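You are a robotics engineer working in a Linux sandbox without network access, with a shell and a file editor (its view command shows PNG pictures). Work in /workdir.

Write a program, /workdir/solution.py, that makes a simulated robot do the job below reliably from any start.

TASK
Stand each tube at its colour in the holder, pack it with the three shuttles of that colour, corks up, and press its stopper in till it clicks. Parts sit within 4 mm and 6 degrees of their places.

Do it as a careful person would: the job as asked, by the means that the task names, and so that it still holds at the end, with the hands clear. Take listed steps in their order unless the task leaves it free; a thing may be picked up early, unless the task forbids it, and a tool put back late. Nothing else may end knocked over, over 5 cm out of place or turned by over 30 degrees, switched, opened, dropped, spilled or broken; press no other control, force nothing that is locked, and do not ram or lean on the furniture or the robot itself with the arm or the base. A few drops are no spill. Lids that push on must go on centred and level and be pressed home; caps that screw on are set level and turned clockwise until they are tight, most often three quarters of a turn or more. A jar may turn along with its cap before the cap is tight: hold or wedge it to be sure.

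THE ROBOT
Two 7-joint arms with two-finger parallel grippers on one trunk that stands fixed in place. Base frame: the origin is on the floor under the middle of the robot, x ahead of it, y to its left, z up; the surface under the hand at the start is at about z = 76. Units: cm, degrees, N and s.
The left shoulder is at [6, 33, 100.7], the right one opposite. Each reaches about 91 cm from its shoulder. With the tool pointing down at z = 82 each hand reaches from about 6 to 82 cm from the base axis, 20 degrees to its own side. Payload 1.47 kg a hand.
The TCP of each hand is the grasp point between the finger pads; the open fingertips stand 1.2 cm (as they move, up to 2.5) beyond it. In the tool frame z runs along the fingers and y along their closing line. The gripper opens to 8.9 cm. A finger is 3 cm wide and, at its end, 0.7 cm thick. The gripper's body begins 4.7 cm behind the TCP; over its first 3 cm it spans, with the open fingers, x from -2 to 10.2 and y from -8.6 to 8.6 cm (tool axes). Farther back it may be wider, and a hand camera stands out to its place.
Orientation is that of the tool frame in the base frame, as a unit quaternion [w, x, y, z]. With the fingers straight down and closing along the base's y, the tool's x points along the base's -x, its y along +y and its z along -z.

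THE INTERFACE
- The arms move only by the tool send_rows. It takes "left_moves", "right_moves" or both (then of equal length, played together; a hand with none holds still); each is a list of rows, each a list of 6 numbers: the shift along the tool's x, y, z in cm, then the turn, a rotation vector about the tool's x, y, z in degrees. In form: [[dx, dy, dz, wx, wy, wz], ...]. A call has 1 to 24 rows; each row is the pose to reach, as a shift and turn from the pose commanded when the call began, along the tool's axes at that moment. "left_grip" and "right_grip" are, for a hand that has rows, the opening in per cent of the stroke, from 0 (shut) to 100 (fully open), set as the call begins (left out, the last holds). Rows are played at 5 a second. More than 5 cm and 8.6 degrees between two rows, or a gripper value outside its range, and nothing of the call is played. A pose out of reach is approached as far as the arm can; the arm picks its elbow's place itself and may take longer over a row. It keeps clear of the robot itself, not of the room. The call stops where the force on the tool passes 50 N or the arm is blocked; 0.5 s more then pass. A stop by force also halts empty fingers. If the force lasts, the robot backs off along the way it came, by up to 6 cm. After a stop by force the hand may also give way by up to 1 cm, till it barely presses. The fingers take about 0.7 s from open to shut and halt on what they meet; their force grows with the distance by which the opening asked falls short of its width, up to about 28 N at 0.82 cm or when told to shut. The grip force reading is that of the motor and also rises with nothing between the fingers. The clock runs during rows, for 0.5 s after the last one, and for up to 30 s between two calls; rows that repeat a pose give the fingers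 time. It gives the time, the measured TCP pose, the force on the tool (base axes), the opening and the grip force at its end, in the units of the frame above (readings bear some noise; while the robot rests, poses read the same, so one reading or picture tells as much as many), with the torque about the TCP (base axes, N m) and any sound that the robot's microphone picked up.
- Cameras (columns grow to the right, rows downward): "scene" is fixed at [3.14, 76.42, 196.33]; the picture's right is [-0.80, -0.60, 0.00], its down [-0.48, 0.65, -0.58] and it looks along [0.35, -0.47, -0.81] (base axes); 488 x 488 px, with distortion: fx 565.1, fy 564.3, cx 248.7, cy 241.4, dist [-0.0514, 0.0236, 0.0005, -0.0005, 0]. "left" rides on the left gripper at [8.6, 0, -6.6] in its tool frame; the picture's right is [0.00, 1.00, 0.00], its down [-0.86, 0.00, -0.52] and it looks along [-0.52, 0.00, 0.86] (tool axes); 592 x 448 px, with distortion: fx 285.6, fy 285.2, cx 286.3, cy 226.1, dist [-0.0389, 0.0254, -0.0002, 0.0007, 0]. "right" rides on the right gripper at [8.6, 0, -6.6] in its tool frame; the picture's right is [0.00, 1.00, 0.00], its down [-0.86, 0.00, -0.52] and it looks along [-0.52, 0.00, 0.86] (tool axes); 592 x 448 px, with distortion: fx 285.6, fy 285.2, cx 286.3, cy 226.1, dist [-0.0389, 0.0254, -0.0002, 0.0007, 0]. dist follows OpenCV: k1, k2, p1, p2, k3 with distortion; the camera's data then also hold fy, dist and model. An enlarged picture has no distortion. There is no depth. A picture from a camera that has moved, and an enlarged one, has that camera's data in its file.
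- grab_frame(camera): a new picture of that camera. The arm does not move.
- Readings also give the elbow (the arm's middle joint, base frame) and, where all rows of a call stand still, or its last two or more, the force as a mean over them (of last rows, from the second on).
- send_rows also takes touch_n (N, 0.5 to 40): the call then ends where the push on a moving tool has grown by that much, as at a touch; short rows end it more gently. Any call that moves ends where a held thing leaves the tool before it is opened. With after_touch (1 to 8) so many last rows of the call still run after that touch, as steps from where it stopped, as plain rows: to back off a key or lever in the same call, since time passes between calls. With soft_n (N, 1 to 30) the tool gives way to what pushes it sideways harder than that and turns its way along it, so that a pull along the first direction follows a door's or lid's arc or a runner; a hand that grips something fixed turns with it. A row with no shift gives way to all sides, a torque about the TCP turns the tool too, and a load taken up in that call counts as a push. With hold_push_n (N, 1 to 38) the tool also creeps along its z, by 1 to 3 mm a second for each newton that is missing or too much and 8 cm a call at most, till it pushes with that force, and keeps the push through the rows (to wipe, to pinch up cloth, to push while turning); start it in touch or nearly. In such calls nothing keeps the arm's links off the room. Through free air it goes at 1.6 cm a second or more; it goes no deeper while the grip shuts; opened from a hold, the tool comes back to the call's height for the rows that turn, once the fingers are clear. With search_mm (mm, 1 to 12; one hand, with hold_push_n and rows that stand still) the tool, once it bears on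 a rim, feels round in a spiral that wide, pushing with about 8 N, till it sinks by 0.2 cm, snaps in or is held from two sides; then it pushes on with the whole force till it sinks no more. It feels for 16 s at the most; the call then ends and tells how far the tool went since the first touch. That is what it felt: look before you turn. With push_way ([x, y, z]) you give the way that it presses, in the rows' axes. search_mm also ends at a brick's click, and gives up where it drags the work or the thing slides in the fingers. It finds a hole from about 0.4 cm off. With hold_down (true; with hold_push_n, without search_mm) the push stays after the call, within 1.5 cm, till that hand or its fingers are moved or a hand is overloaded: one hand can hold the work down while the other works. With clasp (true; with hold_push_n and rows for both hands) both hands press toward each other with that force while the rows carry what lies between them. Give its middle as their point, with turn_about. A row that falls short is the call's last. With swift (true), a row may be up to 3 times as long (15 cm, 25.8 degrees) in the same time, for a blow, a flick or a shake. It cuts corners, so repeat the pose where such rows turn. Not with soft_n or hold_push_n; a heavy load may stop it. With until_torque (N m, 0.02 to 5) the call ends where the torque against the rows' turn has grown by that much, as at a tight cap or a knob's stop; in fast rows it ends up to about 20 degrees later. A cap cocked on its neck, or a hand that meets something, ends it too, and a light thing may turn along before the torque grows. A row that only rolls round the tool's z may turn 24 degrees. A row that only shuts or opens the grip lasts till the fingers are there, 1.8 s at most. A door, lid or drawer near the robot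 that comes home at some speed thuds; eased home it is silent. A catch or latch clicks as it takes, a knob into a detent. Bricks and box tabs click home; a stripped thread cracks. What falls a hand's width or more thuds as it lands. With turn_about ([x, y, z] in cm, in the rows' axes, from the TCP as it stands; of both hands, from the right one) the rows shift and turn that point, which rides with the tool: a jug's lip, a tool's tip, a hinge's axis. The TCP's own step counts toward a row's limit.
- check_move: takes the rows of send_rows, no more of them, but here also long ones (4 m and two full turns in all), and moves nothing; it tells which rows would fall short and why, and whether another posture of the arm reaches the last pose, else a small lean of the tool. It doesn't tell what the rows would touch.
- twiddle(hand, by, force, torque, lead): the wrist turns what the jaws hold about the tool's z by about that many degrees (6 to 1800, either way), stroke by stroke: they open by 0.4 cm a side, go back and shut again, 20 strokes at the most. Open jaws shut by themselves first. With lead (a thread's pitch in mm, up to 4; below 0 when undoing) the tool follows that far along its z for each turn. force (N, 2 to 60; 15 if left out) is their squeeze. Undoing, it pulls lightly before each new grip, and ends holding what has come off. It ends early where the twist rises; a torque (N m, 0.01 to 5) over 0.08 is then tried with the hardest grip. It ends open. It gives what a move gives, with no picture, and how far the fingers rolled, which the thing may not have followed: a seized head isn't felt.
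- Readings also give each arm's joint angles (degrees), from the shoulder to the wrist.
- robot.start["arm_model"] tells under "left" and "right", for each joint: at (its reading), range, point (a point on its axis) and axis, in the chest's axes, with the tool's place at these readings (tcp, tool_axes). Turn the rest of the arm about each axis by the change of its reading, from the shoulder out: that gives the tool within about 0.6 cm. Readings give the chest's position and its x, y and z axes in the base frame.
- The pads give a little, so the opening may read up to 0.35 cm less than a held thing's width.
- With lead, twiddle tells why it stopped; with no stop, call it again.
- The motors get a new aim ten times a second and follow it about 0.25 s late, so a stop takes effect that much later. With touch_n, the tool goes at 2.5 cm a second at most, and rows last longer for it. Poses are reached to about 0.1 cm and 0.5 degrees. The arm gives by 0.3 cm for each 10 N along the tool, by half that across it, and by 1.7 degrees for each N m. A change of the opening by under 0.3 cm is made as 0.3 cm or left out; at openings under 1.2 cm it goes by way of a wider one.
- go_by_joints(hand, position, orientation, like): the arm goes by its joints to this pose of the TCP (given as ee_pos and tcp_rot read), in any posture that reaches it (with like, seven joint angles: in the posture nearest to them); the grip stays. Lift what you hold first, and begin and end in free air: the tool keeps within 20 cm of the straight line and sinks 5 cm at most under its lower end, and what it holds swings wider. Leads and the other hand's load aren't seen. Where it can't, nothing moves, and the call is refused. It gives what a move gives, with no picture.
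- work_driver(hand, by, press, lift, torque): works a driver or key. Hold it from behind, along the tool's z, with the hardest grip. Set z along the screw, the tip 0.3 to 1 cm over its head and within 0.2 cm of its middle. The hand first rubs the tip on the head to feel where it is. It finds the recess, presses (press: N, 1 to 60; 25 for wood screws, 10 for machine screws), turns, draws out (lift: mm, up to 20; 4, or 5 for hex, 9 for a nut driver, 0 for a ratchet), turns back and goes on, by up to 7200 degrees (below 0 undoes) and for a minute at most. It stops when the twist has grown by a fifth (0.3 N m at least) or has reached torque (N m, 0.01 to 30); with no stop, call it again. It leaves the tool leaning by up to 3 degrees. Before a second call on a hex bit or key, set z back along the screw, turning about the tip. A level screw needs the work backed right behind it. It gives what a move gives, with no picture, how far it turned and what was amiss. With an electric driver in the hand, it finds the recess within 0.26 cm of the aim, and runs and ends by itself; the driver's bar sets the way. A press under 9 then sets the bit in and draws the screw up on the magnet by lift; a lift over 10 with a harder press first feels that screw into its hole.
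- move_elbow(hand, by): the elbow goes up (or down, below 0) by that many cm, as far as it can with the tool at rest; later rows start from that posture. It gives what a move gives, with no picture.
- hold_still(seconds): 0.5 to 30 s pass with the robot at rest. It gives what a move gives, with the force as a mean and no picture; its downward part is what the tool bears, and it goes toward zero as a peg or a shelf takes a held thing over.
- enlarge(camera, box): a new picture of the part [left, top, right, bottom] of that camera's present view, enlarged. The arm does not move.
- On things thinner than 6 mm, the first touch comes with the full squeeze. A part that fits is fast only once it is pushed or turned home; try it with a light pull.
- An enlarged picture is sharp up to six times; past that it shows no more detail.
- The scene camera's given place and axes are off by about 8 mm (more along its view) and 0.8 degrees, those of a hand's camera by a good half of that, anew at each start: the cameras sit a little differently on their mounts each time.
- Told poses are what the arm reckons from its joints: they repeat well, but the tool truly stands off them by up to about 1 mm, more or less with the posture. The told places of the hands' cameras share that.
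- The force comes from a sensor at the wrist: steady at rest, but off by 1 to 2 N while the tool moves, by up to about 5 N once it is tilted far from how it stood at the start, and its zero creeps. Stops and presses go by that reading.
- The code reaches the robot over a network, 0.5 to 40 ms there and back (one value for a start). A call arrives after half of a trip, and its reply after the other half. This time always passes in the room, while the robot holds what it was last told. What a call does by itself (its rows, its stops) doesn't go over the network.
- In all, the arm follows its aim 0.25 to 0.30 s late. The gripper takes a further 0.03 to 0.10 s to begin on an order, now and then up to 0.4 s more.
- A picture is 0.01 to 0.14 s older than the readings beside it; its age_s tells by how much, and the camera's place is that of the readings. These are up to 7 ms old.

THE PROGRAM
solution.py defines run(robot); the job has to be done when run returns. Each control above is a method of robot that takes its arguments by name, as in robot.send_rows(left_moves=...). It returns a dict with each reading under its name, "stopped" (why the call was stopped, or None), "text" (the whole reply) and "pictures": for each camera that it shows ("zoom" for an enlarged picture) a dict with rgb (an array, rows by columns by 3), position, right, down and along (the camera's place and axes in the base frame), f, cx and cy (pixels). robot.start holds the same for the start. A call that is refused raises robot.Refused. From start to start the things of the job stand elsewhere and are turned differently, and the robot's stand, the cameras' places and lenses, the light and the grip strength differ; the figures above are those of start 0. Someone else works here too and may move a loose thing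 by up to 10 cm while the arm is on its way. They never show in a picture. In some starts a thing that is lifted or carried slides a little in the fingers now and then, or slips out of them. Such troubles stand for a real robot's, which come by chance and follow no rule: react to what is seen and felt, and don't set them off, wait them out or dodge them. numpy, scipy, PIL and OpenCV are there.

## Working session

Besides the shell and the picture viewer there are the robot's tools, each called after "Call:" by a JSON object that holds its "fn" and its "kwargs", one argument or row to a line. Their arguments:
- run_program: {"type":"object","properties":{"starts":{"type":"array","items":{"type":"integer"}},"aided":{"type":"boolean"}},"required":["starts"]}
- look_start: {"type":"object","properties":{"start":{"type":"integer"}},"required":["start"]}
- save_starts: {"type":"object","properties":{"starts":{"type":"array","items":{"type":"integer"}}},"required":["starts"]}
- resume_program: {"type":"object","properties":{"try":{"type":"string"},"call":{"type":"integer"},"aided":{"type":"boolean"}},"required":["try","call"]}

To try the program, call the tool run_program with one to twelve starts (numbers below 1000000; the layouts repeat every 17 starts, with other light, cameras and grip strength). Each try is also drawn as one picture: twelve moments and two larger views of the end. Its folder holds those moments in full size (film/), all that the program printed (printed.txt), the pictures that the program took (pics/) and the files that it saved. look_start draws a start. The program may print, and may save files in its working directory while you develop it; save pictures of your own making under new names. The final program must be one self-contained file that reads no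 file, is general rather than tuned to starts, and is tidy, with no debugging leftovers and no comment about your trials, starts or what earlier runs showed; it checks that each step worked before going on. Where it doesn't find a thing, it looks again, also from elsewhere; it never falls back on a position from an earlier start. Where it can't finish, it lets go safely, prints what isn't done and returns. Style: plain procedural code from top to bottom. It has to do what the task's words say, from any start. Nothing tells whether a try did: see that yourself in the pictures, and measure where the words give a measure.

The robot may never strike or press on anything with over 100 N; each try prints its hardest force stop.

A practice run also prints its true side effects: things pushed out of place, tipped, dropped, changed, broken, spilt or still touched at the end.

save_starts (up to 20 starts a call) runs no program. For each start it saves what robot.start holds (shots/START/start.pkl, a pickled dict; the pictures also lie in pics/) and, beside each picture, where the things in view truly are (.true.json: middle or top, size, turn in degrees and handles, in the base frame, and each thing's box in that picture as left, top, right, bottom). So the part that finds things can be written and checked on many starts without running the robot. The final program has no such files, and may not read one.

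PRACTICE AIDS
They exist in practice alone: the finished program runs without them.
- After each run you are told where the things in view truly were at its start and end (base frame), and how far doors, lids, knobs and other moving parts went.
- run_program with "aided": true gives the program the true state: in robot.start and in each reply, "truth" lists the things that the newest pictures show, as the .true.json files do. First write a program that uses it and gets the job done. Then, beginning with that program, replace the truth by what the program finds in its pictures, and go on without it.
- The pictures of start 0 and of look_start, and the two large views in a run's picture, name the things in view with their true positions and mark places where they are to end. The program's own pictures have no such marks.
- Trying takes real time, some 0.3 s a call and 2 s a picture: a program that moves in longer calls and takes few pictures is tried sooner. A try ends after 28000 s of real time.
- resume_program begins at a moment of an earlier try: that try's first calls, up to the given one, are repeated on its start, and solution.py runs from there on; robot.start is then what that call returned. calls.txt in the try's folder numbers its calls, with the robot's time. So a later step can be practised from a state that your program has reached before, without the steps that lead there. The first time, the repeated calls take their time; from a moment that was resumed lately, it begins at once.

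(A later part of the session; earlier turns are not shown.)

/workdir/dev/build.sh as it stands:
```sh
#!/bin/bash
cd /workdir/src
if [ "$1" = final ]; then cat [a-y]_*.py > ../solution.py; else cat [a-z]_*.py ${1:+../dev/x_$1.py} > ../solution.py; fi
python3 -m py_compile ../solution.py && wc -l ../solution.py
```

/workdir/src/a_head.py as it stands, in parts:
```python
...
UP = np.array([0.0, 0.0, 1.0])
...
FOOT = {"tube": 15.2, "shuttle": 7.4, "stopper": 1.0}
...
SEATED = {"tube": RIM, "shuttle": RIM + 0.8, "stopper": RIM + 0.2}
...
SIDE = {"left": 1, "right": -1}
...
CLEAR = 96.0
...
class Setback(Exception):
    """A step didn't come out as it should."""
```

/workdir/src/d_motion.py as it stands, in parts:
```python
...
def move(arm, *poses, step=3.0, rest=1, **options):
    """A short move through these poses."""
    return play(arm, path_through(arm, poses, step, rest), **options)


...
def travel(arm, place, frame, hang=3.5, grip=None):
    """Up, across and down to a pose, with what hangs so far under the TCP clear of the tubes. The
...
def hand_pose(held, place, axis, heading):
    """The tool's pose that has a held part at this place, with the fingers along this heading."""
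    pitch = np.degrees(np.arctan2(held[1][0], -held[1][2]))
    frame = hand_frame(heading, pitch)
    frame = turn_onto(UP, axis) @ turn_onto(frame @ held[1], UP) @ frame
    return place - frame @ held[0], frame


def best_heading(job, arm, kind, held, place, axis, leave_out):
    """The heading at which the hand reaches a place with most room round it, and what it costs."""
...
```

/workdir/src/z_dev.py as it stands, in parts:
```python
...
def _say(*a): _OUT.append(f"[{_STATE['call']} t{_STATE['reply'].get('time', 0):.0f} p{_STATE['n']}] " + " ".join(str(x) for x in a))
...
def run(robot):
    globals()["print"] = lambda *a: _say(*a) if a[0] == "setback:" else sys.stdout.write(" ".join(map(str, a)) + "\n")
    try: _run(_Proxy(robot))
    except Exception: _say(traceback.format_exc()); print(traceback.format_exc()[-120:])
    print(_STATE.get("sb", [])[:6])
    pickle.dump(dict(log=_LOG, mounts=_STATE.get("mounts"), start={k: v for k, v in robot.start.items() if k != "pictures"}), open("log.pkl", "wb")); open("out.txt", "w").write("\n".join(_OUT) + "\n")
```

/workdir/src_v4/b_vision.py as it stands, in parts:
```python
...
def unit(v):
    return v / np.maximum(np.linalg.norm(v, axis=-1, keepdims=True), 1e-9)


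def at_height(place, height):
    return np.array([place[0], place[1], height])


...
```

```bash
cd /workdir; cat > dev/x_slip.py <<'E'

# ---- test scenario: the whole job, with parts let go on the way
_line_up, _PLAN = line_up, {}
def line_up(job, arm, target, mouth, leave_out):
    part = arm["held"]["part"]; kind = part["kind"]; pose = arm["held"]["pose"]
    if not _PLAN:
        rng = np.random.default_rng(int(arm["robot"].start["pictures"]["left"]["rgb"].sum()))
        _PLAN.update(rng=rng, n=dict.fromkeys(FOOT, 0), tube={rng.integers(3)}, shuttle=set(rng.choice(9, 2, replace=False)), stopper={rng.integers(3)})
    rng = _PLAN["rng"]; _PLAN["n"][kind] += 1
    if _PLAN["n"][kind] - 1 not in _PLAN[kind]: return _line_up(job, arm, target, mouth, leave_out)
    heading = best_heading(job, arm, kind, pose, at_height(mouth, SEATED[kind]), UP, leave_out)[1]
    tcp, frame = hand_pose(pose, at_height(mouth, CLEAR) + FOOT[kind] * UP, UP, heading)
    ahead = unit(frame[:, 0] * [1, 1, 0])
    end = tcp + 6 * np.cross(ahead, UP) * -SIDE[arm["hand"]] - 7 * ahead
    start = at_height(arm["aim"][0], end[2])
    corner = np.array([min(start[0], end[0]), start[1] if start[0] > end[0] else end[1], end[2]])
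    u = rng.uniform(0.25, 0.95)
    a, b, u = (start, corner, u / 0.35) if u < 0.35 else (corner, end, (u - 0.35) / 0.65)
    at = a + u * (b - a)
    travel(arm, at, frame, hang=end[2] - CLEAR)
    move(arm, (at + 4 * unit(b - a + [0, 0.01, 0]), frame), step=4.5, grip=100)
    _say("DROPPED", kind, at.round(1))
    raise Setback("fake slip " + kind)
E
sed -i 's/print(_STATE.get("sb", \[\])\[:6\])/print([x[:28] for x in _STATE.get("sb", []) if not x.startswith("fake")][:6])/' src/z_dev.py
dev/build.sh slip
```

```text
1330 ../solution.py
```

Call:
{"fn": "run_program", "kwargs": {
  "starts": [160,161],
  "aided": true
}}

```text
start 160: the program ran to its end; ended at 1687 s after 1155 calls; force stops 0; side effects: none; picture: runs/019_start160/film.png
truly, at the start (base frame, cm): tube holder middle [57.8, -5.7, 77.8], turned -44.0 degrees; short green tube middle [63.2, 16.8, 84.4], turned -92.0 degrees; green-band shuttle middle [55.2, -26.7, 81.1], turned 90.0 degrees; green-band shuttle middle [63.0, -42.3, 81.1], turned 90.0 degrees; green-band shuttle middle [70.8, -34.5, 81.1], turned 90.0 degrees; short blue tube middle [64.0, 35.7, 84.4], turned -92.0 degrees; blue-band shuttle middle [55.2, -34.5, 81.1], turned 90.0 degrees; blue-band shuttle middle [63.0, -26.7, 81.1], turned 90.0 degrees; blue-band shuttle middle [72.7, -43.0, 81.1], turned 24.0 degrees; short red tube middle [63.6, 26.2, 84.4], turned -92.0 degrees; red-band shuttle middle [55.2, -42.3, 81.1], turned 90.0 degrees; red-band shuttle middle [63.0, -34.5, 81.1], turned 90.0 degrees; red-band shuttle middle [74.0, -26.1, 81.1], turned -100.0 degrees; white tube stopper middle [55.3, 36.1, 78.0], turned 88.0 degrees; white tube stopper middle [51.7, 24.5, 78.0], turned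 -1.0 degrees; white tube stopper middle [52.1, 14.9, 78.0], turned 163.0 degrees
truly, at the end (base frame, cm): tube holder middle [57.8, -5.7, 77.8], turned -44.0 degrees; short green tube middle [50.9, 0.9, 84.8], turned -110.0 degrees; short blue tube middle [57.9, -5.7, 84.8], turned -132.0 degrees; blue-band shuttle middle [57.9, -5.8, 86.9], turned 62.0 degrees; short red tube middle [64.6, -12.4, 84.8], turned 108.0 degrees; white tube stopper middle [50.9, 0.9, 92.9], turned 9.0 degrees; white tube stopper middle [49.6, -7.7, 77.9], turned -59.0 degrees; white tube stopper middle [64.6, -12.4, 92.9], turned 111.0 degrees; shuttle board middle [63.0, -34.5, 76.4], turned -90.0 degrees; tube board middle [59.3, 26.4, 76.4], turned -92.0 degrees
not done: the blue tube stands in the holder, holds 3 of 3 shuttles and isn't closed
['the part kept catching on th']

start 161: the program ran to its end; ended at 1388 s after 999 calls; force stops 0; side effects: none; picture: runs/019_start161/film.png
truly, at the start (base frame, cm): tube holder middle [57.1, 11.3, 77.8], turned 6.0 degrees; short green tube middle [63.8, 37.0, 84.4], turned -90.0 degrees; green-band shuttle middle [55.2, -6.7, 81.1], turned 90.0 degrees; green-band shuttle middle [63.0, -22.3, 81.1], turned 90.0 degrees; green-band shuttle middle [70.8, -14.5, 81.1], turned 90.0 degrees; short blue tube middle [63.8, 56.0, 84.4], turned -90.0 degrees; blue-band shuttle middle [54.4, -17.6, 81.1], turned 7.0 degrees; blue-band shuttle middle [63.0, -6.7, 81.1], turned 90.0 degrees; blue-band shuttle middle [70.8, -22.3, 81.1], turned 90.0 degrees; short red tube middle [63.8, 46.5, 84.4], turned -90.0 degrees; red-band shuttle middle [51.6, -27.5, 80.8], turned -60.0 degrees; red-band shuttle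 middle [63.0, -14.5, 81.1], turned 90.0 degrees; red-band shuttle middle [72.8, -1.2, 80.8], turned -34.0 degrees; white tube stopper middle [55.1, 56.0, 78.0], turned 90.0 degrees; white tube stopper middle [55.1, 46.5, 78.0], turned 90.0 degrees; white tube stopper middle [55.1, 37.0, 78.0], turned 90.0 degrees
truly, at the end (base frame, cm): tube holder middle [57.1, 11.3, 77.8], turned 6.0 degrees; short green tube middle [47.6, 10.3, 84.8], turned -121.0 degrees; green-band shuttle middle [47.5, 10.5, 81.9], turned 130.0 degrees; green-band shuttle middle [47.7, 10.4, 84.4], turned 154.0 degrees; green-band shuttle middle [47.6, 10.3, 86.9], turned 123.0 degrees; short blue tube middle [57.2, 11.3, 84.8], turned 152.0 degrees; blue-band shuttle middle [57.0, 11.3, 81.9], turned 1.0 degrees; blue-band shuttle middle [57.2, 11.3, 86.9], turned -76.0 degrees; blue-band shuttle middle [57.2, 11.3, 84.4], turned 146.0 degrees; short red tube middle [66.5, 12.3, 84.8], turned -145.0 degrees; red-band shuttle middle [66.6, 12.1, 84.4], turned 139.0 degrees; red-band shuttle middle [66.6, 12.3, 86.9], turned 78.0 degrees; white tube stopper middle [66.5, 12.3, 92.9], turned 23.0 degrees; white tube stopper middle [47.6, 10.3, 92.9], turned 13.0 degrees; white tube stopper middle [57.2, 11.3, 92.9], turned 22.0 degrees; tube board middle [59.5, 46.5, 76.4], turned -90.0 degrees
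["the shuttle isn't where it w"]
```

```bash
cd /workdir; for s in 160 161; do echo == $s; grep -n "DROPPED\|SETBACK\|STOP\|>> lift_fallen\|plan_lift\|>> survey\|thud\|recount" runs/019_start$s/out.txt | cut -c1-230; done
```

```text
== 160
2:[14 t24 p2] >> survey
25:[63 t106 p15] DROPPED tube [ 62.8  25.7 110.4]
26:[63 t106 p15] SETBACK fake slip tube
29:[69 t114 p15] >> survey
83:[254 t368 p57] ['heard: thud']
84:[254 t368 p57] DROPPED shuttle [ 48.9 -24.6 105.4]
85:[254 t368 p57] SETBACK fake slip shuttle
88:[261 t376 p57] >> survey
120:[352 t516 p81] ['heard: thud']
135:[414 t596 p94] ['heard: thud']
136:[414 t596 p94] DROPPED shuttle [ 48.9 -22.6 105.4]
137:[414 t596 p94] SETBACK fake slip shuttle
140:[420 t604 p94] >> survey
180:[554 t799 p128] >> lift_fallen <shuttle green [ 37.72 -24.01  77.43] lean 101.6 s0.37>
181:[554 t799 p128] plan_lift -> [right, [0.3 0.  1.5] p-104.0 r0.0, -17.51, [[ 55.3  -30.69  79.59], M], [ 55.29 -30.99  78.09] p7.3 r55.6]
182:[561 t807 p130] plan_lift -> [right, [0.3 0.  1.5] p-104.0 r0.0, -18.26, [[ 55.3  -30.69  79.59], M], [ 55.29 -30.99  78.09] p7.3 r55.6]
183:[589 t848 p131] >> lift_fallen <shuttle green [ 39.53 -17.01  77.48] lean 101.6 s0.47>
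184:[589 t848 p131] plan_lift -> [left, [-0.15  0.    1.9 ] p89.0 r0.0, -146.09, [[ 62.25 -26.61  85.33], M], [ 61.99 -26.55  84.63] p180.0 r0.0]
185:[600 t860 p133] plan_lift -> [left, [-0.15  0.    1.9 ] p89.0 r0.0, -145.42, [[ 62.25 -26.61  85.33], M], [ 61.99 -26.55  84.63] p180.0 r0.0]
195:[668 t958 p142] >> lift_fallen <shuttle green [ 55.29 -30.99  78.09] lean 104.0 s0.37>
196:[668 t958 p142] plan_lift -> [right, [-0.15  0.    1.9 ] p89.0 r0.0, 88.16, [[63.01 25.31 85.37], M], [62.75 25.27 84.67] p180.0 r0.0]
197:[675 t966 p144] plan_lift -> [right, [-0.15  0.    1.9 ] p89.0 r0.0, 90.13, [[63.01 25.31 85.37], M], [62.75 25.27 84.67] p180.0 r0.0]
211:[752 t1079 p156] DROPPED stopper [ 52.6  -3.4 100.1]
212:[752 t1079 p156] SETBACK fake slip stopper
215:[762 t1092 p156] >> survey
244:[896 t1264 p186] ['heard: thud']
247:[906 t1274 p187] SETBACK the part kept catching on the rim's edge
250:[921 t1294 p187] >> survey
268:[1004 t1412 p204] >> survey
276:[1041 t1480 p214] >> survey
284:[1077 t1547 p224] >> survey
292:[1118 t1619 p234] >> survey
== 161
2:[14 t23 p2] >> survey
41:[118 t172 p29] ['heard: thud']
42:[118 t172 p29] DROPPED tube [ 53.2  34.4 110.4]
43:[118 t172 p29] SETBACK fake slip tube
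46:[122 t177 p29] >> survey
63:[154 t204 p39] >> lift_fallen <tube blue [29.63 43.3  79.3 ] lean 99.3 s0.51>
64:[154 t204 p39] plan_lift -> [left, [ 2.1  0.  -0.5] p65.0 r0.0, 64.49, [[64.19 47.52 90.51], M], [63.26 44.47 92.43] p180.0 r0.0]
65:[161 t241 p41] plan_lift -> [left, [7.  0.  0.3] p88.0 r0.0, -151.05, [[63.98 55.67 85.86], M], [64.63 54.06 92.42] p180.0 r0.0]
114:[380 t529 p83] SETBACK the shuttle isn't where it was
117:[389 t541 p83] >> survey
143:[475 t668 p104] ['heard: thud']
144:[475 t668 p104] DROPPED shuttle [ 55.5  -5.9 105.4]
145:[475 t668 p104] SETBACK fake slip shuttle
148:[484 t679 p104] >> survey
173:[572 t810 p125] ['heard: thud']
174:[572 t810 p125] DROPPED shuttle [ 64.    0.3 105.3]
175:[572 t810 p125] SETBACK fake slip shuttle
178:[582 t823 p125] >> survey
198:[652 t928 p143] >> lift_fallen <shuttle red [59.77 -3.98 78.46] lean 95.8 s0.48>
199:[652 t928 p143] plan_lift -> [left, [-0.15  0.    1.9 ] p89.0 r0.0, -100.44, [[ 62.38 -14.6   85.32], M], [ 62.13 -14.69  84.62] p180.0 r0.0]
200:[660 t938 p145] plan_lift -> [left, [-0.15  0.    1.9 ] p89.0 r0.0, -100.79, [[ 62.38 -14.6   85.32], M], [ 62.13 -14.69  84.62] p180.0 r0.0]
210:[726 t1030 p154] >> lift_fallen <shuttle blue [ 53.9 -15.7  78.3] lean 102.2 s0.56>
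211:[726 t1030 p154] plan_lift -> [right, [-0.15  0.    1.9 ] p89.0 r0.0, -102.28, [[ 70.7  -15.07  85.36], M], [ 70.63 -15.33  84.66] p180.0 r0.0]
212:[731 t1038 p156] plan_lift -> [right, [-0.15  0.    1.9 ] p89.0 r0.0, -102.79, [[ 70.7  -15.07  85.36], M], [ 70.63 -15.33  84.66] p180.0 r0.0]
230:[836 t1176 p173] ['heard: thud']
231:[836 t1176 p173] DROPPED stopper [ 55.2  20.4 100.1]
232:[836 t1176 p173] SETBACK fake slip stopper
235:[844 t1186 p173] >> survey
```

View /workdir/runs/019_start160/film.png

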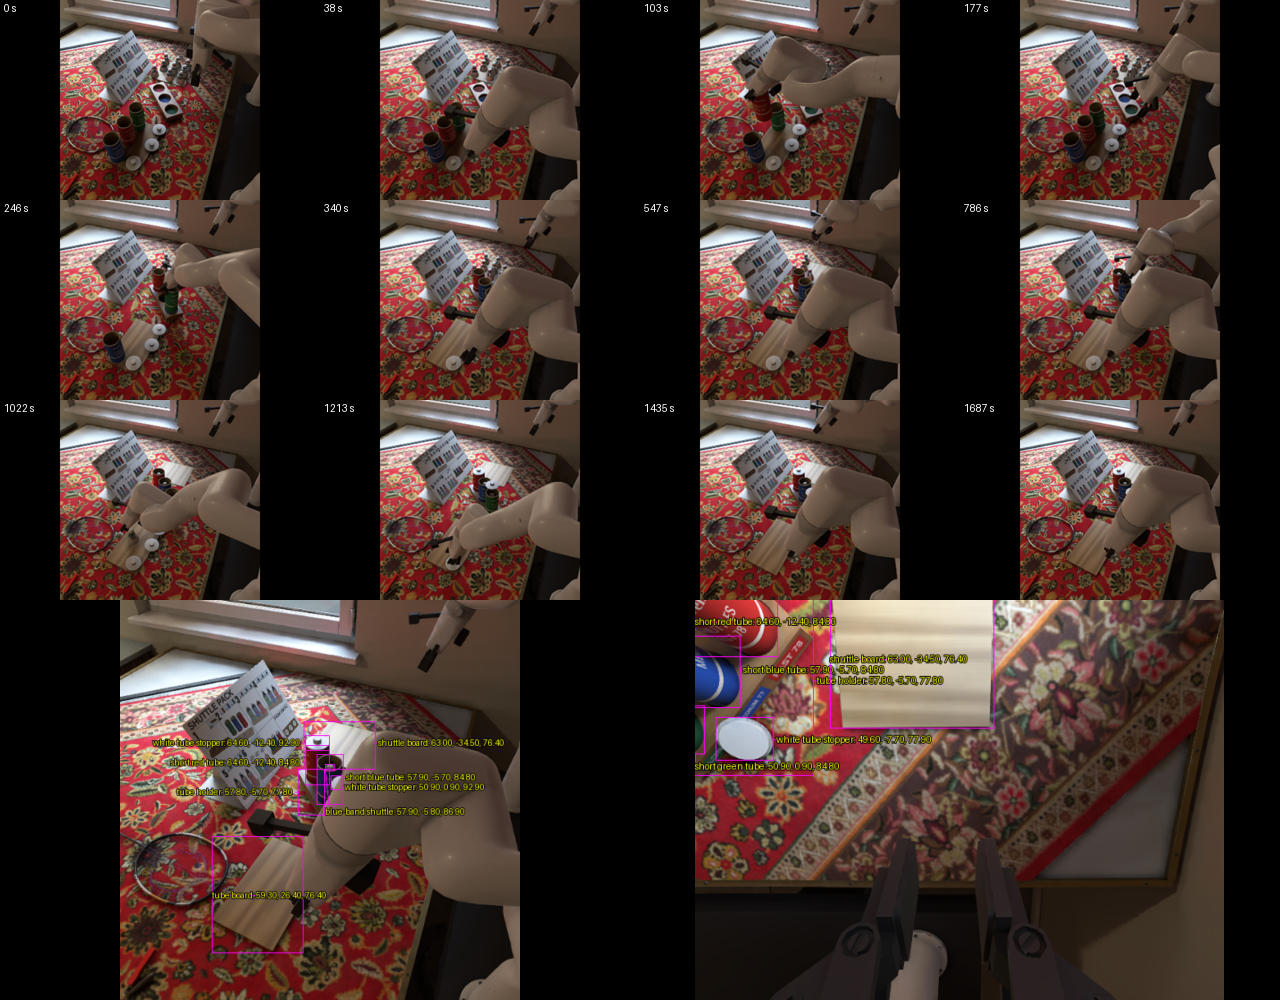

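```bash
cd /workdir; sed -n '205,275p' runs/019_start160/out.txt | cut -c1-200; sed -n '60,70p;108,116p' runs/019_start161/out.txt | cut -c1-200
```

```text
[724 t1042 p151] lower_in rim -> [51.04  0.79 92.4 ]
[731 t1049 p153] count_corks -> 3
[736 t1056 p153] >> close_tube <stopper None [51.74 24.37 77.83] lean 0.0 s0.71> red
[736 t1056 p153] >> pick_up <stopper None [51.74 24.37 77.83] lean 0.0 s0.71> [ 64.55 -12.46  92.4 ] <tube red [ 64.55 -12.46  92.4 ] lean 0.0 s0.68>
[736 t1056 p153] plan_grip -> [left, [-1.33  0.    2.85] p25.0 r0.0, 25.31]
[743 t1065 p155] find_standing stopper -> [<stopper None [51.69 24.37 77.93] lean 0.0 s0.72>]
[752 t1079 p156] DROPPED stopper [ 52.6  -3.4 100.1]
[752 t1079 p156] SETBACK fake slip stopper
[752 t1079 p156] setback: fake slip stopper
[752 t1079 p156] >> clear_hands
[762 t1092 p156] >> survey
[795 t1121 p166] world 41.6s {'blue': array([57.79, -5.84, 79.62]), 'green': array([50.97,  0.74, 79.65]), 'red': array([ 64.62, -12.43,  79.61])} 
      <tube green [51.04  0.79 92.4 ] lean 0.0 s0.68> 
      <tube blue [57.86 -5.79 92.4 ] lean 0.0 s0.68> 
      <tube red [ 64.55 -12.46  92.4 ] lean 0.0 s0.68> 
      <stopper None [55.35 35.87 77.81] lean 0.0 s0.70> 
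      <stopper None [52.15 14.73 77.89] lean 0.0 s0.67>
[795 t1121 p166] >> close_tube <stopper None [52.15 14.73 77.89] lean 0.0 s0.67> red
[795 t1121 p166] >> pick_up <stopper None [52.15 14.73 77.89] lean 0.0 s0.67> [ 64.55 -12.46  92.4 ] <tube red [ 64.55 -12.46  92.4 ] lean 0.0 s0.68>
[795 t1121 p166] plan_grip -> [left, [-1.33  0.    2.85] p25.0 r0.0, 14.41]
[803 t1161 p168] find_standing stopper -> [<stopper None [52.09 14.71 77.92] lean 0.0 s0.74>]
[816 t1177 p171] fit_held stopper -> [[-1.28  0.13  2.88] p25.1 r0.1, 0.58]
[818 t1180 p172] fit_held stopper -> [[-1.3   0.14  2.88] p25.1 r0.2, 0.56]
[819 t1181 p172] line_up rim -> [ 64.54 -12.54  92.4 ]
[820 t1182 p172] lower_in rim -> [ 64.54 -12.54  92.4 ]
[827 t1189 p172] ['heard: snap']
[834 t1196 p173] find_standing stopper -> [<stopper None [ 64.54 -12.53  92.58] lean 0.0 s0.71>]
[839 t1204 p173] >> close_tube <stopper None [55.35 35.87 77.81] lean 0.0 s0.70> green
[839 t1204 p173] >> pick_up <stopper None [55.35 35.87 77.81] lean 0.0 s0.70> [51.04  0.79 92.4 ] <tube green [51.04  0.79 92.4 ] lean 0.0 s0.68>
[839 t1204 p173] plan_grip -> [left, [-1.33  0.    2.85] p25.0 r0.0, 39.33]
[845 t1211 p175] find_standing stopper -> [<stopper None [55.28 35.91 77.95] lean 0.0 s0.70>]
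[857 t1226 p178] fit_held stopper -> [[-1.28  0.11  2.94] p25.0 r0.0, 0.58]
[859 t1228 p179] fit_held stopper -> [[-1.27  0.13  2.96] p22.3 r0.9, 0.55]
[860 t1229 p179] line_up rim -> [50.89  0.68 92.4 ]
[873 t1241 p181] fit_held stopper -> [[-1.14  0.16  2.95] p24.9 r-0.1, 0.46]
[875 t1244 p182] fit_held stopper -> [[-1.14  0.17  2.89] p24.8 r-0.2, 0.38]
[876 t1245 p182] line_up rim -> [50.91  0.67 92.4 ]
[889 t1257 p184] fit_held stopper -> [[-1.14  0.12  2.98] p36.9 r-0.8, 0.52]
[895 t1262 p186] fit_held stopper -> [[-1.11  0.12  2.97] p37.0 r-0.8, 0.52]
[896 t1264 p186] ['heard: thud']
[897 t1264 p187] fit_held stopper -> [[-1.12  0.12  2.95] p37.1 r-0.9, 0.41]
[898 t1266 p187] line_up rim -> [50.92  0.68 92.4 ]
[906 t1274 p187] SETBACK the part kept catching on the rim's edge
[906 t1274 p187] setback: the part kept catching on the rim's edge
[906 t1274 p187] >> clear_hands
[921 t1294 p187] >> survey
[960 t1331 p197] world 42.5s {'blue': array([57.79, -5.84, 79.62]), 'green': array([50.97,  0.74, 79.65]), 'red': array([ 64.62, -12.43,  79.61])} 
      <tube green [51.04  0.79 92.4 ] lean 0.0 s0.68> 
      <tube blue [57.86 -5.79 92.4 ] lean 0.0 s0.68> 
      <tube red [ 64.55 -12.46  92.4 ] lean 0.0 s0.68> 
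      <stopper None [55.19 35.53 77.81] lean 0.0 s0.71> 
      <stopper None [ 64.59 -12.48  92.65] lean 0.0 s0.61>
[960 t1331 p197] >> close_tube <stopper None [55.19 35.53 77.81] lean 0.0 s0.71> green
[960 t1331 p197] >> pick_up <stopper None [55.19 35.53 77.81] lean 0.0 s0.71> [51.04  0.79 92.4 ] <tube green [51.04  0.79 92.4 ] lean 0.0 s0.68>
[960 t1331 p197] plan_grip -> [left, [-1.33  0.    2.85] p25.0 r0.0, 38.95]
[966 t1368 p199] find_standing stopper -> [<stopper None [55.12 35.51 77.92] lean 0.0 s0.72>]
[978 t1383 p202] fit_held stopper -> [[-1.23  0.12  2.91] p25.2 r0.0, 0.60]
[980 t1385 p203] fit_held stopper -> [[-1.25  0.13  2.91] p25.2 r0.1, 0.58]
[981 t1386 p203] line_up rim -> [50.9   0.76 92.4 ]
[982 t1388 p203] lower_in rim -> [50.9   0.76 92.4 ]
[988 t1394 p203] ['heard: snap']
[994 t1400 p204] find_standing stopper -> [<stopper None [50.86  0.81 92.64] lean 0.0 s0.73>]
[998 t1406 p204] >> clear_hands
[1004 t1412 p204] >> survey
[1037 t1445 p214] world 39.3s {'blue': array([57.79, -5.84, 79.62]), 'green': array([50.97,  0.74, 79.65]), 'red': array([ 64.62, -12.43,  79.61])} 
      <tube green [51.04  0.79 92.4 ] lean 0.0 s0.68> 
      <tube blue [57.86 -5.79 92.4 ] lean 0.0 s0.68> 
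      <tube red [ 64.55 -12.46  92.4 ] lean 0.0 s0.68> 
      <stopper None [50.92  0.81 92.72] lean 0.0 s0.63> 
      <stopper None [ 64.59 -12.44  92.64] lean 0.0 s0.58>
[1037 t1445 p214] >> clear_hands
      <stopper None [55.18 46.55 77.83] lean 0.0 s0.70> 
      <stopper None [55.18 56.06 77.83] lean 0.0 s0.70> 
      <stopper None [54.68 36.16 77.84] lean 0.0 s0.64>
[154 t204 p39] >> lift_fallen <tube blue [29.63 43.3  79.3 ] lean 99.3 s0.51>
[154 t204 p39] plan_lift -> [left, [ 2.1  0.  -0.5] p65.0 r0.0, 64.49, [[64.19 47.52 90.51], M], [63.26 44.47 92.43] p180.0 r0.0]
[161 t241 p41] plan_lift -> [left, [7.  0.  0.3] p88.0 r0.0, -151.05, [[63.98 55.67 85.86], M], [64.63 54.06 92.42] p180.0 r0.0]
[199 t299 p42] >> stand_tube <tube blue [64.63 54.06 92.42] lean 0.0 s0.51> blue
[199 t299 p42] >> pick_up <tube blue [64.63 54.06 92.42] lean 0.0 s0.51> [57.26 11.27 79.61]
[199 t299 p42] plan_grip -> [left, [ 0.27  0.   -0.75] p20.0 r0.0, 19.76]
[204 t303 p44] find_standing tube -> [<tube blue [64.32 54.41 92.04] lean 0.0 s0.73>]
[216 t317 p47] fit_held tube -> [[ 0.2   0.02 -0.71] p20.0 r-0.1, 0.67]
[360 t503 p79] lower_in rim -> [66.51 12.43 92.4 ]
[367 t509 p81] count_corks -> 2
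[372 t518 p81] >> pack_shuttle <shuttle green [ 63.17 -22.21  84.19] lean 0.0 s0.50> green
[372 t518 p81] >> pick_up <shuttle green [ 63.17 -22.21  84.19] lean 0.0 s0.50> [47.71 10.42 92.4 ] <tube green [47.71 10.42 92.4 ] lean 0.0 s0.66>
[372 t518 p81] plan_grip -> [right, [-0.73  0.    1.87] p33.0 r0.0, -13.31]
[380 t529 p83] find_standing shuttle -> []
[380 t529 p83] SETBACK the shuttle isn't where it was
[380 t529 p83] setback: the shuttle isn't where it was
[380 t529 p83] >> clear_hands
```

Call:
{"fn": "run_program", "kwargs": {
  "starts": [162,163,164,165,166,167],
  "aided": true
}}

```text
start 162: the program ran to its end; ended at 1154 s after 760 calls; force stops 0; side effects: none; picture: runs/020_start162/film.png
truly, at the start (base frame, cm): tube holder middle [63.3, 15.2, 77.8], turned -151.0 degrees; short green tube middle [68.5, 36.6, 84.4], turned -91.0 degrees; green-band shuttle middle [60.4, -5.0, 81.1], turned 7.0 degrees; green-band shuttle middle [68.0, -22.3, 81.1], turned 90.0 degrees; green-band shuttle middle [75.8, -14.5, 81.1], turned 90.0 degrees; short blue tube middle [68.8, 55.6, 84.4], turned -91.0 degrees; blue-band shuttle middle [58.5, -15.9, 81.1], turned -32.0 degrees; blue-band shuttle middle [68.0, -6.7, 81.1], turned 90.0 degrees; blue-band shuttle middle [78.5, -26.9, 80.8], turned 100.0 degrees; short red tube middle [68.6, 46.1, 84.4], turned -91.0 degrees; red-band shuttle middle [56.5, -26.1, 80.8], turned 32.0 degrees; red-band shuttle middle [68.0, -14.5, 81.1], turned 90.0 degrees; red-band shuttle middle [79.2, -1.8, 80.8], turned 91.0 degrees; white tube stopper middle [60.1, 55.7, 78.0], turned 89.0 degrees; white tube stopper middle [59.9, 46.2, 78.0], turned 89.0 degrees; white tube stopper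 middle [59.8, 36.7, 78.0], turned 89.0 degrees
truly, at the end (base frame, cm): tube holder middle [63.3, 15.2, 77.8], turned -151.0 degrees; short green tube middle [71.7, 19.8, 84.8], turned -106.0 degrees; green-band shuttle middle [71.7, 19.8, 84.4], turned 179.0 degrees; green-band shuttle middle [75.3, 2.1, 77.9], turned 11.0 degrees; short blue tube middle [63.3, 15.3, 84.8], turned -137.0 degrees; blue-band shuttle middle [63.2, 15.3, 84.4], turned 79.0 degrees; blue-band shuttle middle [66.7, -17.7, 78.7], turned -111.0 degrees; short red tube middle [55.1, 10.5, 84.8], turned -151.0 degrees; red-band shuttle middle [55.1, 10.4, 81.9], turned 42.0 degrees; red-band shuttle middle [55.1, 10.5, 84.4], turned 82.0 degrees; red-band shuttle middle [55.1, 10.4, 86.9], turned 113.0 degrees; white tube stopper middle [60.1, 55.7, 78.0], turned 89.0 degrees; white tube stopper middle [60.2, 46.4, 78.0], turned 87.0 degrees; white tube stopper middle [61.0, 38.0, 78.0], turned 89.0 degrees; tube board middle [64.3, 46.1, 76.4], turned -91.0 degrees
not done: the red tube stands in the holder, holds 3 of 3 shuttles and isn't closed
not done: the green tube stands in the holder, holds 2 of 3 shuttles and isn't closed
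not done: the blue tube stands in the holder, holds 2 of 3 shuttles and isn't closed
["the shuttle isn't between th", 'no hand can take the fallen ', "the shuttle isn't where it w", "the shuttle isn't where it w"]

start 163: the program ran to its end; ended at 1355 s after 898 calls; force stops 0; side effects: none; picture: runs/020_start163/film.png
truly, at the start (base frame, cm): tube holder middle [65.6, 0.3, 77.8], turned -174.0 degrees; short green tube middle [68.5, 21.8, 84.4], turned -89.0 degrees; green-band shuttle middle [55.3, -18.5, 80.8], turned 76.0 degrees; green-band shuttle middle [68.0, -37.3, 81.1], turned 90.0 degrees; green-band shuttle middle [78.9, -31.8, 81.1], turned -81.0 degrees; short blue tube middle [68.1, 40.8, 84.4], turned -89.0 degrees; blue-band shuttle middle [60.2, -29.5, 81.1], turned 90.0 degrees; blue-band shuttle middle [65.6, -18.7, 81.1], turned 146.0 degrees; blue-band shuttle middle [79.4, -41.1, 80.8], turned -59.0 degrees; short red tube middle [68.3, 31.3, 84.4], turned -89.0 degrees; red-band shuttle middle [56.7, -41.0, 80.8], turned 29.0 degrees; red-band shuttle middle [68.0, -29.5, 81.1], turned 90.0 degrees; red-band shuttle middle [78.0, -21.6, 81.1], turned -177.0 degrees; white tube stopper middle [59.4, 40.6, 78.0], turned 91.0 degrees; white tube stopper middle [59.6, 31.1, 78.0], turned 91.0 degrees; white tube stopper middle [59.8, 21.6, 78.0], turned 91.0 degrees
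truly, at the end (base frame, cm): tube holder middle [65.6, 0.3, 77.8], turned -174.0 degrees; short green tube middle [75.2, 1.3, 84.8], turned -122.0 degrees; green-band shuttle middle [63.3, -8.9, 77.9], turned 88.0 degrees; green-band shuttle middle [75.0, 1.2, 84.4], turned -33.0 degrees; short blue tube middle [65.7, 0.2, 84.8], turned -128.0 degrees; blue-band shuttle middle [48.0, -16.1, 77.9], turned -129.0 degrees; blue-band shuttle middle [65.6, 0.3, 84.4], turned -30.0 degrees; short red tube middle [56.2, -0.8, 84.8], turned -158.0 degrees; red-band shuttle middle [56.2, -0.9, 81.9], turned 40.0 degrees; red-band shuttle middle [56.3, -0.9, 84.4], turned 130.0 degrees; red-band shuttle middle [56.3, -0.8, 86.9], turned -174.0 degrees; white tube stopper middle [59.4, 40.6, 78.0], turned 91.0 degrees; white tube stopper middle [59.6, 31.1, 78.0], turned 91.0 degrees; white tube stopper middle [59.8, 21.6, 78.0], turned 91.0 degrees; tube board middle [64.0, 31.2, 76.4], turned -89.0 degrees; shuttle board middle [68.0, -29.5, 76.4], turned -90.0 degrees
not done: the red tube stands in the holder, holds 3 of 3 shuttles and isn't closed
not done: the green tube stands in the holder, holds 2 of 3 shuttles and isn't closed
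not done: the blue tube stands in the holder, holds 2 of 3 shuttles and isn't closed
["the shuttle couldn't be line", 'no hand can take the fallen ', "the shuttle isn't where it w", "the shuttle isn't where it w", 'no hand can take the fallen ', "the shuttle isn't where it w"]

start 164: the program ran to its end; ended at 1447 s after 1002 calls; force stops 0; side effects: none; picture: runs/020_start164/film.png
truly, at the start (base frame, cm): tube holder middle [58.5, 5.2, 77.8], turned 145.0 degrees; short green tube middle [58.9, 25.6, 84.4], turned -88.0 degrees; green-band shuttle middle [47.6, -12.6, 80.9], turned 178.0 degrees; green-band shuttle middle [58.0, -32.3, 81.1], turned 90.0 degrees; green-band shuttle middle [65.8, -24.5, 81.1], turned 90.0 degrees; short blue tube middle [59.8, 44.4, 84.4], turned 5.0 degrees; blue-band shuttle middle [50.2, -24.5, 81.1], turned 90.0 degrees; blue-band shuttle middle [58.0, -16.7, 81.1], turned 90.0 degrees; blue-band shuttle middle [65.8, -32.3, 81.1], turned 90.0 degrees; short red tube middle [58.6, 35.1, 84.4], turned -88.0 degrees; red-band shuttle middle [48.4, -33.3, 81.1], turned -44.0 degrees; red-band shuttle middle [58.0, -24.5, 81.1], turned 90.0 degrees; red-band shuttle middle [65.8, -16.7, 81.1], turned 90.0 degrees; white tube stopper middle [47.1, 45.8, 78.0], turned -135.0 degrees; white tube stopper middle [45.6, 34.7, 78.0], turned -73.0 degrees; white tube stopper middle [50.2, 25.3, 78.0], turned 92.0 degrees
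truly, at the end (base frame, cm): tube holder middle [58.5, 5.2, 77.8], turned 145.0 degrees; short green tube middle [66.3, -0.1, 84.8], turned -108.0 degrees; short blue tube middle [58.5, 5.1, 84.8], turned -84.0 degrees; blue-band shuttle middle [58.5, 5.1, 81.9], turned 140.0 degrees; blue-band shuttle middle [58.5, 5.2, 84.4], turned 143.0 degrees; blue-band shuttle middle [58.5, 5.1, 86.9], turned 140.0 degrees; short red tube middle [50.6, 10.6, 84.8], turned -153.0 degrees; white tube stopper middle [66.3, -0.1, 92.9], turned 138.0 degrees; white tube stopper middle [50.6, 10.6, 92.9], turned -127.0 degrees; white tube stopper middle [58.5, 5.1, 92.9], turned 94.0 degrees; tube board middle [54.3, 34.9, 76.4], turned -88.0 degrees; shuttle board middle [58.0, -24.5, 76.4], turned -90.0 degrees
["the shuttle isn't between th", "the fallen shuttle isn't whe"]

start 165: the program ran to its end; ended at 1366 s after 963 calls; force stops 0; side effects: none; picture: runs/020_start165/film.png
truly, at the start (base frame, cm): tube holder middle [60.7, 9.5, 77.8], turned -8.0 degrees; short green tube middle [63.9, 35.4, 84.4], turned -93.0 degrees; green-band shuttle middle [55.5, -6.5, 81.1], turned 92.0 degrees; green-band shuttle middle [60.9, -23.0, 81.1], turned -19.0 degrees; green-band shuttle middle [71.3, -13.8, 81.1], turned 92.0 degrees; short blue tube middle [64.9, 54.4, 84.4], turned -93.0 degrees; blue-band shuttle middle [55.7, -14.3, 81.1], turned 92.0 degrees; blue-band shuttle middle [63.3, -6.2, 81.1], turned 92.0 degrees; blue-band shuttle middle [71.6, -27.1, 80.9], turned -134.0 degrees; short red tube middle [64.4, 44.9, 84.4], turned -93.0 degrees; red-band shuttle middle [50.4, -23.6, 80.9], turned 52.0 degrees; red-band shuttle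 middle [63.5, -14.0, 81.1], turned 92.0 degrees; red-band shuttle middle [71.1, -6.0, 81.1], turned 92.0 degrees; white tube stopper middle [56.2, 54.9, 78.0], turned 87.0 degrees; white tube stopper middle [55.7, 45.4, 78.0], turned 87.0 degrees; white tube stopper middle [50.2, 35.7, 77.8], turned 105.0 degrees
truly, at the end (base frame, cm): tube holder middle [60.8, 9.5, 77.8], turned -8.0 degrees; short green tube middle [51.4, 10.8, 84.8], turned -121.0 degrees; green-band shuttle middle [51.6, 10.8, 81.9], turned 96.0 degrees; green-band shuttle middle [51.5, 10.8, 84.4], turned 34.0 degrees; green-band shuttle middle [51.5, 10.9, 86.9], turned 67.0 degrees; short blue tube middle [60.7, 9.4, 84.8], turned -124.0 degrees; blue-band shuttle middle [60.6, 9.3, 81.9], turned 80.0 degrees; blue-band shuttle middle [60.7, 9.3, 84.4], turned 85.0 degrees; blue-band shuttle middle [60.7, 9.4, 86.9], turned -96.0 degrees; short red tube middle [70.2, 8.2, 84.8], turned -163.0 degrees; white tube stopper middle [60.7, 9.4, 92.9], turned 18.0 degrees; white tube stopper middle [51.4, 10.8, 92.9], turned 4.0 degrees; white tube stopper middle [70.2, 8.2, 92.9], turned 56.0 degrees; tube board middle [60.1, 45.1, 76.4], turned -93.0 degrees
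['the fingers met something be']

start 166: the program ran to its end; ended at 1196 s after 779 calls; force stops 0; side effects: none; picture: runs/020_start166/film.png
truly, at the start (base frame, cm): tube holder middle [58.4, 12.9, 77.8], turned -153.0 degrees; short green tube middle [64.7, 38.5, 84.4], turned -86.0 degrees; green-band shuttle middle [55.7, -7.7, 81.1], turned 91.0 degrees; green-band shuttle middle [63.9, -23.1, 81.1], turned 91.0 degrees; green-band shuttle middle [71.5, -15.1, 81.1], turned 91.0 degrees; short blue tube middle [63.6, 57.4, 84.4], turned -86.0 degrees; blue-band shuttle middle [53.4, -16.1, 81.1], turned 12.0 degrees; blue-band shuttle middle [63.5, -7.5, 81.1], turned 91.0 degrees; blue-band shuttle middle [73.2, -23.8, 81.1], turned -171.0 degrees; short red tube middle [64.2, 48.0, 84.4], turned -86.0 degrees; red-band shuttle middle [55.1, -27.0, 81.1], turned -164.0 degrees; red-band shuttle middle [63.7, -15.3, 81.1], turned 91.0 degrees; red-band shuttle middle [71.3, -7.3, 81.1], turned 91.0 degrees; white tube stopper middle [54.9, 56.9, 78.0], turned 94.0 degrees; white tube stopper middle [50.7, 47.0, 77.9], turned -60.0 degrees; white tube stopper middle [55.0, 35.3, 78.0], turned -81.0 degrees
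truly, at the end (base frame, cm): tube holder middle [58.4, 12.9, 77.8], turned -153.0 degrees; short green tube middle [70.3, 27.2, 79.4], turned -104.0 degrees; green-band shuttle middle [55.7, -7.1, 81.1], turned 111.0 degrees; green-band shuttle middle [63.9, -23.1, 81.1], turned 91.0 degrees; green-band shuttle middle [71.5, -15.1, 81.1], turned 91.0 degrees; short blue tube middle [58.4, 12.8, 84.8], turned -131.0 degrees; blue-band shuttle middle [58.4, 12.8, 81.9], turned 56.0 degrees; blue-band shuttle middle [58.4, 12.8, 84.4], turned 87.0 degrees; blue-band shuttle middle [55.8, -7.0, 83.6], turned -75.0 degrees; short red tube middle [50.1, 8.5, 84.8], turned -153.0 degrees; red-band shuttle middle [50.1, 8.5, 81.9], turned -101.0 degrees; red-band shuttle middle [50.1, 8.6, 84.4], turned 82.0 degrees; red-band shuttle middle [50.1, 8.6, 86.9], turned 121.0 degrees; white tube stopper middle [54.9, 56.9, 78.0], turned 94.0 degrees; white tube stopper middle [50.7, 47.0, 77.9], turned -60.0 degrees; white tube stopper middle [47.1, 32.1, 77.2], turned 95.0 degrees
not done: the red tube stands in the holder, holds 3 of 3 shuttles and isn't closed
not done: the green tube isn't in the holder, holds 0 of 3 shuttles and isn't closed
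not done: the blue tube stands in the holder, holds 2 of 3 shuttles and isn't closed
['the fingers met something be', 'the fingers met something be', 'the fingers met something be', "the shuttle isn't where it w", "the shuttle isn't where it w", "the fingers didn't close on "]

start 167: the program ran to its end; ended at 1427 s after 988 calls; force stops 0; side effects: none; picture: runs/020_start167/film.png
truly, at the start (base frame, cm): tube holder middle [56.5, 9.8, 77.8], turned 122.0 degrees; short green tube middle [59.3, 32.6, 84.4], turned -88.0 degrees; green-band shuttle middle [51.2, -12.2, 81.1], turned 93.0 degrees; green-band shuttle middle [59.9, -32.7, 80.9], turned 8.0 degrees; green-band shuttle middle [67.1, -19.3, 81.1], turned 93.0 degrees; short blue tube middle [57.4, 54.9, 84.4], turned 49.0 degrees; blue-band shuttle middle [51.5, -20.0, 81.1], turned 93.0 degrees; blue-band shuttle middle [59.0, -11.8, 81.1], turned 93.0 degrees; blue-band shuttle middle [71.4, -28.9, 80.9], turned -43.0 degrees; short red tube middle [58.9, 42.1, 84.4], turned -88.0 degrees; red-band shuttle middle [51.9, -27.8, 81.1], turned 93.0 degrees; red-band shuttle middle [59.3, -19.6, 81.1], turned 93.0 degrees; red-band shuttle middle [66.7, -11.5, 81.1], turned 93.0 degrees; white tube stopper middle [46.2, 52.8, 78.0], turned 40.0 degrees; white tube stopper middle [50.2, 41.8, 78.0], turned 92.0 degrees; white tube stopper middle [47.8, 30.9, 78.0], turned 10.0 degrees
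truly, at the end (base frame, cm): tube holder middle [56.5, 9.8, 77.8], turned 122.0 degrees; short green tube middle [61.6, 1.8, 84.8], turned -37.0 degrees; short blue tube middle [56.6, 9.8, 84.8], turned 1.0 degrees; blue-band shuttle middle [56.6, 9.6, 81.9], turned 152.0 degrees; blue-band shuttle middle [56.5, 9.7, 84.4], turned 140.0 degrees; blue-band shuttle middle [56.5, 9.7, 86.9], turned -5.0 degrees; short red tube middle [51.5, 17.9, 84.8], turned -140.0 degrees; white tube stopper middle [51.5, 17.9, 92.9], turned -16.0 degrees; white tube stopper middle [61.6, 1.8, 92.9], turned 16.0 degrees; white tube stopper middle [56.1, 9.9, 93.4], turned -53.0 degrees; tube board middle [54.6, 42.0, 76.4], turned -88.0 degrees; shuttle board middle [59.3, -19.6, 76.4], turned -87.0 degrees
not done: the blue tube stands in the holder, holds 3 of 3 shuttles and isn't closed
['no hand can take the stopper']
```

```bash
cd /workdir; for s in 162 163 164 165 166 167; do echo == $s; grep -n "DROPPED\|SETBACK\|STOP\|>> lift_fallen\|recount\|Trace" runs/020_start$s/out.txt | grep -v fake | cut -c1-130; done
```

```text
== 162
43:[120 t176 p29] DROPPED tube [ 57.   26.2 110.4]
64:[159 t217 p39] >> lift_fallen <tube blue [37.06 43.58 79.28] lean 91.5 s0.68>
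125:[426 t604 p92] SETBACK the shuttle isn't between the fingers
164:[562 t807 p121] DROPPED shuttle [ 69.3   6.9 105.3]
184:[623 t911 p134] DROPPED shuttle [ 61.5 -11.  105.4]
200:[662 t953 p144] >> lift_fallen <shuttle green [75.49 -0.92 77.58] lean 100.2 s0.53>
201:[662 t953 p144] SETBACK no hand can take the fallen shuttle
219:[709 t1063 p156] SETBACK the shuttle isn't where it was
237:[754 t1142 p168] SETBACK the shuttle isn't where it was
== 163
36:[96 t147 p22] DROPPED tube [ 69.    9.4 110.4]
65:[170 t261 p39] >> lift_fallen <tube green [83.75 21.18 79.32] lean 91.3 s0.62>
119:[401 t567 p84] DROPPED shuttle [ 70.6  -7.5 105.4]
151:[503 t724 p105] DROPPED shuttle [ 62.4 -11.5 105.4]
176:[573 t829 p126] SETBACK the shuttle couldn't be lined up with the rim
214:[712 t1029 p159] >> lift_fallen <shuttle green [60.75 -9.55 77.53] lean 101.3 s0.54>
215:[712 t1029 p159] SETBACK no hand can take the fallen shuttle
234:[760 t1112 p171] SETBACK the shuttle isn't where it was
253:[805 t1192 p183] SETBACK the shuttle isn't where it was
266:[843 t1232 p193] >> lift_fallen <shuttle green [60.72 -9.5  77.33] lean 100.8 s0.54>
267:[843 t1232 p193] SETBACK no hand can take the fallen shuttle
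286:[889 t1340 p205] SETBACK the shuttle isn't where it was
== 164
41:[121 t178 p29] DROPPED tube [ 55.3  17.8 110.4]
85:[244 t350 p57] DROPPED shuttle [ 61.6  -9.  105.4]
127:[374 t543 p86] DROPPED shuttle [ 49.6  -8.1 105.4]
148:[425 t632 p99] SETBACK the shuttle isn't between the fingers
192:[577 t849 p133] >> lift_fallen <shuttle red [ 41.92 -14.95  77.28] lean 100.2 s0.49>
213:[692 t1010 p152] >> lift_fallen <shuttle green [ 65.21 -16.17  80.88] lean 67.7 s0.36>
215:[700 t1020 p154] SETBACK the fallen shuttle isn't where it was
227:[746 t1071 p164] >> lift_fallen <shuttle green [ 65.21 -14.57  78.08] lean 93.6 s0.52>
264:[915 t1318 p192] DROPPED stopper [ 54.5  13.4 100.1]
== 165
42:[120 t176 p29] DROPPED tube [ 56.8  47.9 110.4]
63:[159 t214 p39] >> lift_fallen <tube blue [67.03 63.55 79.54] lean 92.7 s0.64>
133:[456 t634 p100] DROPPED shuttle [ 67.2  -3.8 105.4]
152:[512 t725 p112] SETBACK the fingers met something beside the shuttle
180:[608 t873 p133] DROPPED shuttle [ 50.4  -7.  105.4]
203:[683 t985 p151] >> lift_fallen <shuttle green [40.04 -5.07 77.41] lean 103.0 s0.54>
206:[722 t1040 p154] >> lift_fallen <shuttle green [57.18 -9.7  78.05] lean 104.0 s0.54>
233:[844 t1204 p175] DROPPED stopper [ 47.8  24.5 100.1]
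== 166
35:[87 t136 p22] DROPPED tube [ 61.7  36.2 110.4]
64:[156 t239 p39] >> lift_fallen <tube green [77.69 25.23 79.45] lean 90.1 s0.65>
67:[171 t262 p41] SETBACK the fingers met something beside the tube
87:[218 t312 p51] >> lift_fallen <tube green [77.73 25.22 79.47] lean 89.8 s0.65>
90:[233 t364 p53] SETBACK the fingers met something beside the tube
111:[273 t407 p63] >> lift_fallen <tube green [77.73 25.22 79.5 ] lean 89.7 s0.65>
114:[288 t460 p65] SETBACK the fingers met something beside the tube
185:[521 t790 p118] DROPPED shuttle [ 57.1 -18.1 105.4]
205:[587 t892 p131] DROPPED shuttle [ 56.9  -9.8 105.4]
225:[635 t972 p143] SETBACK the shuttle isn't where it was
243:[689 t1063 p155] SETBACK the shuttle isn't where it was
256:[744 t1123 p165] >> recount blue
263:[772 t1187 p170] SETBACK the fingers didn't close on the stopper
== 167
34:[88 t136 p22] DROPPED tube [ 58.5  18.1 110.4]
63:[157 t244 p39] >> lift_fallen <tube green [73.07 28.25 79.26] lean 90.4 s0.55>
106:[338 t477 p76] DROPPED shuttle [ 51.1   0.4 105.4]
138:[430 t615 p97] DROPPED shuttle [ 58.6 -34.2 105.4]
191:[609 t864 p139] >> lift_fallen <shuttle green [ 64.49 -42.86  77.45] lean 102.2 s0.55>
217:[737 t1028 p160] DROPPED stopper [ 54.9  10.1 100.1]
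257:[902 t1254 p197] SETBACK no hand can take the stopper to its place
```

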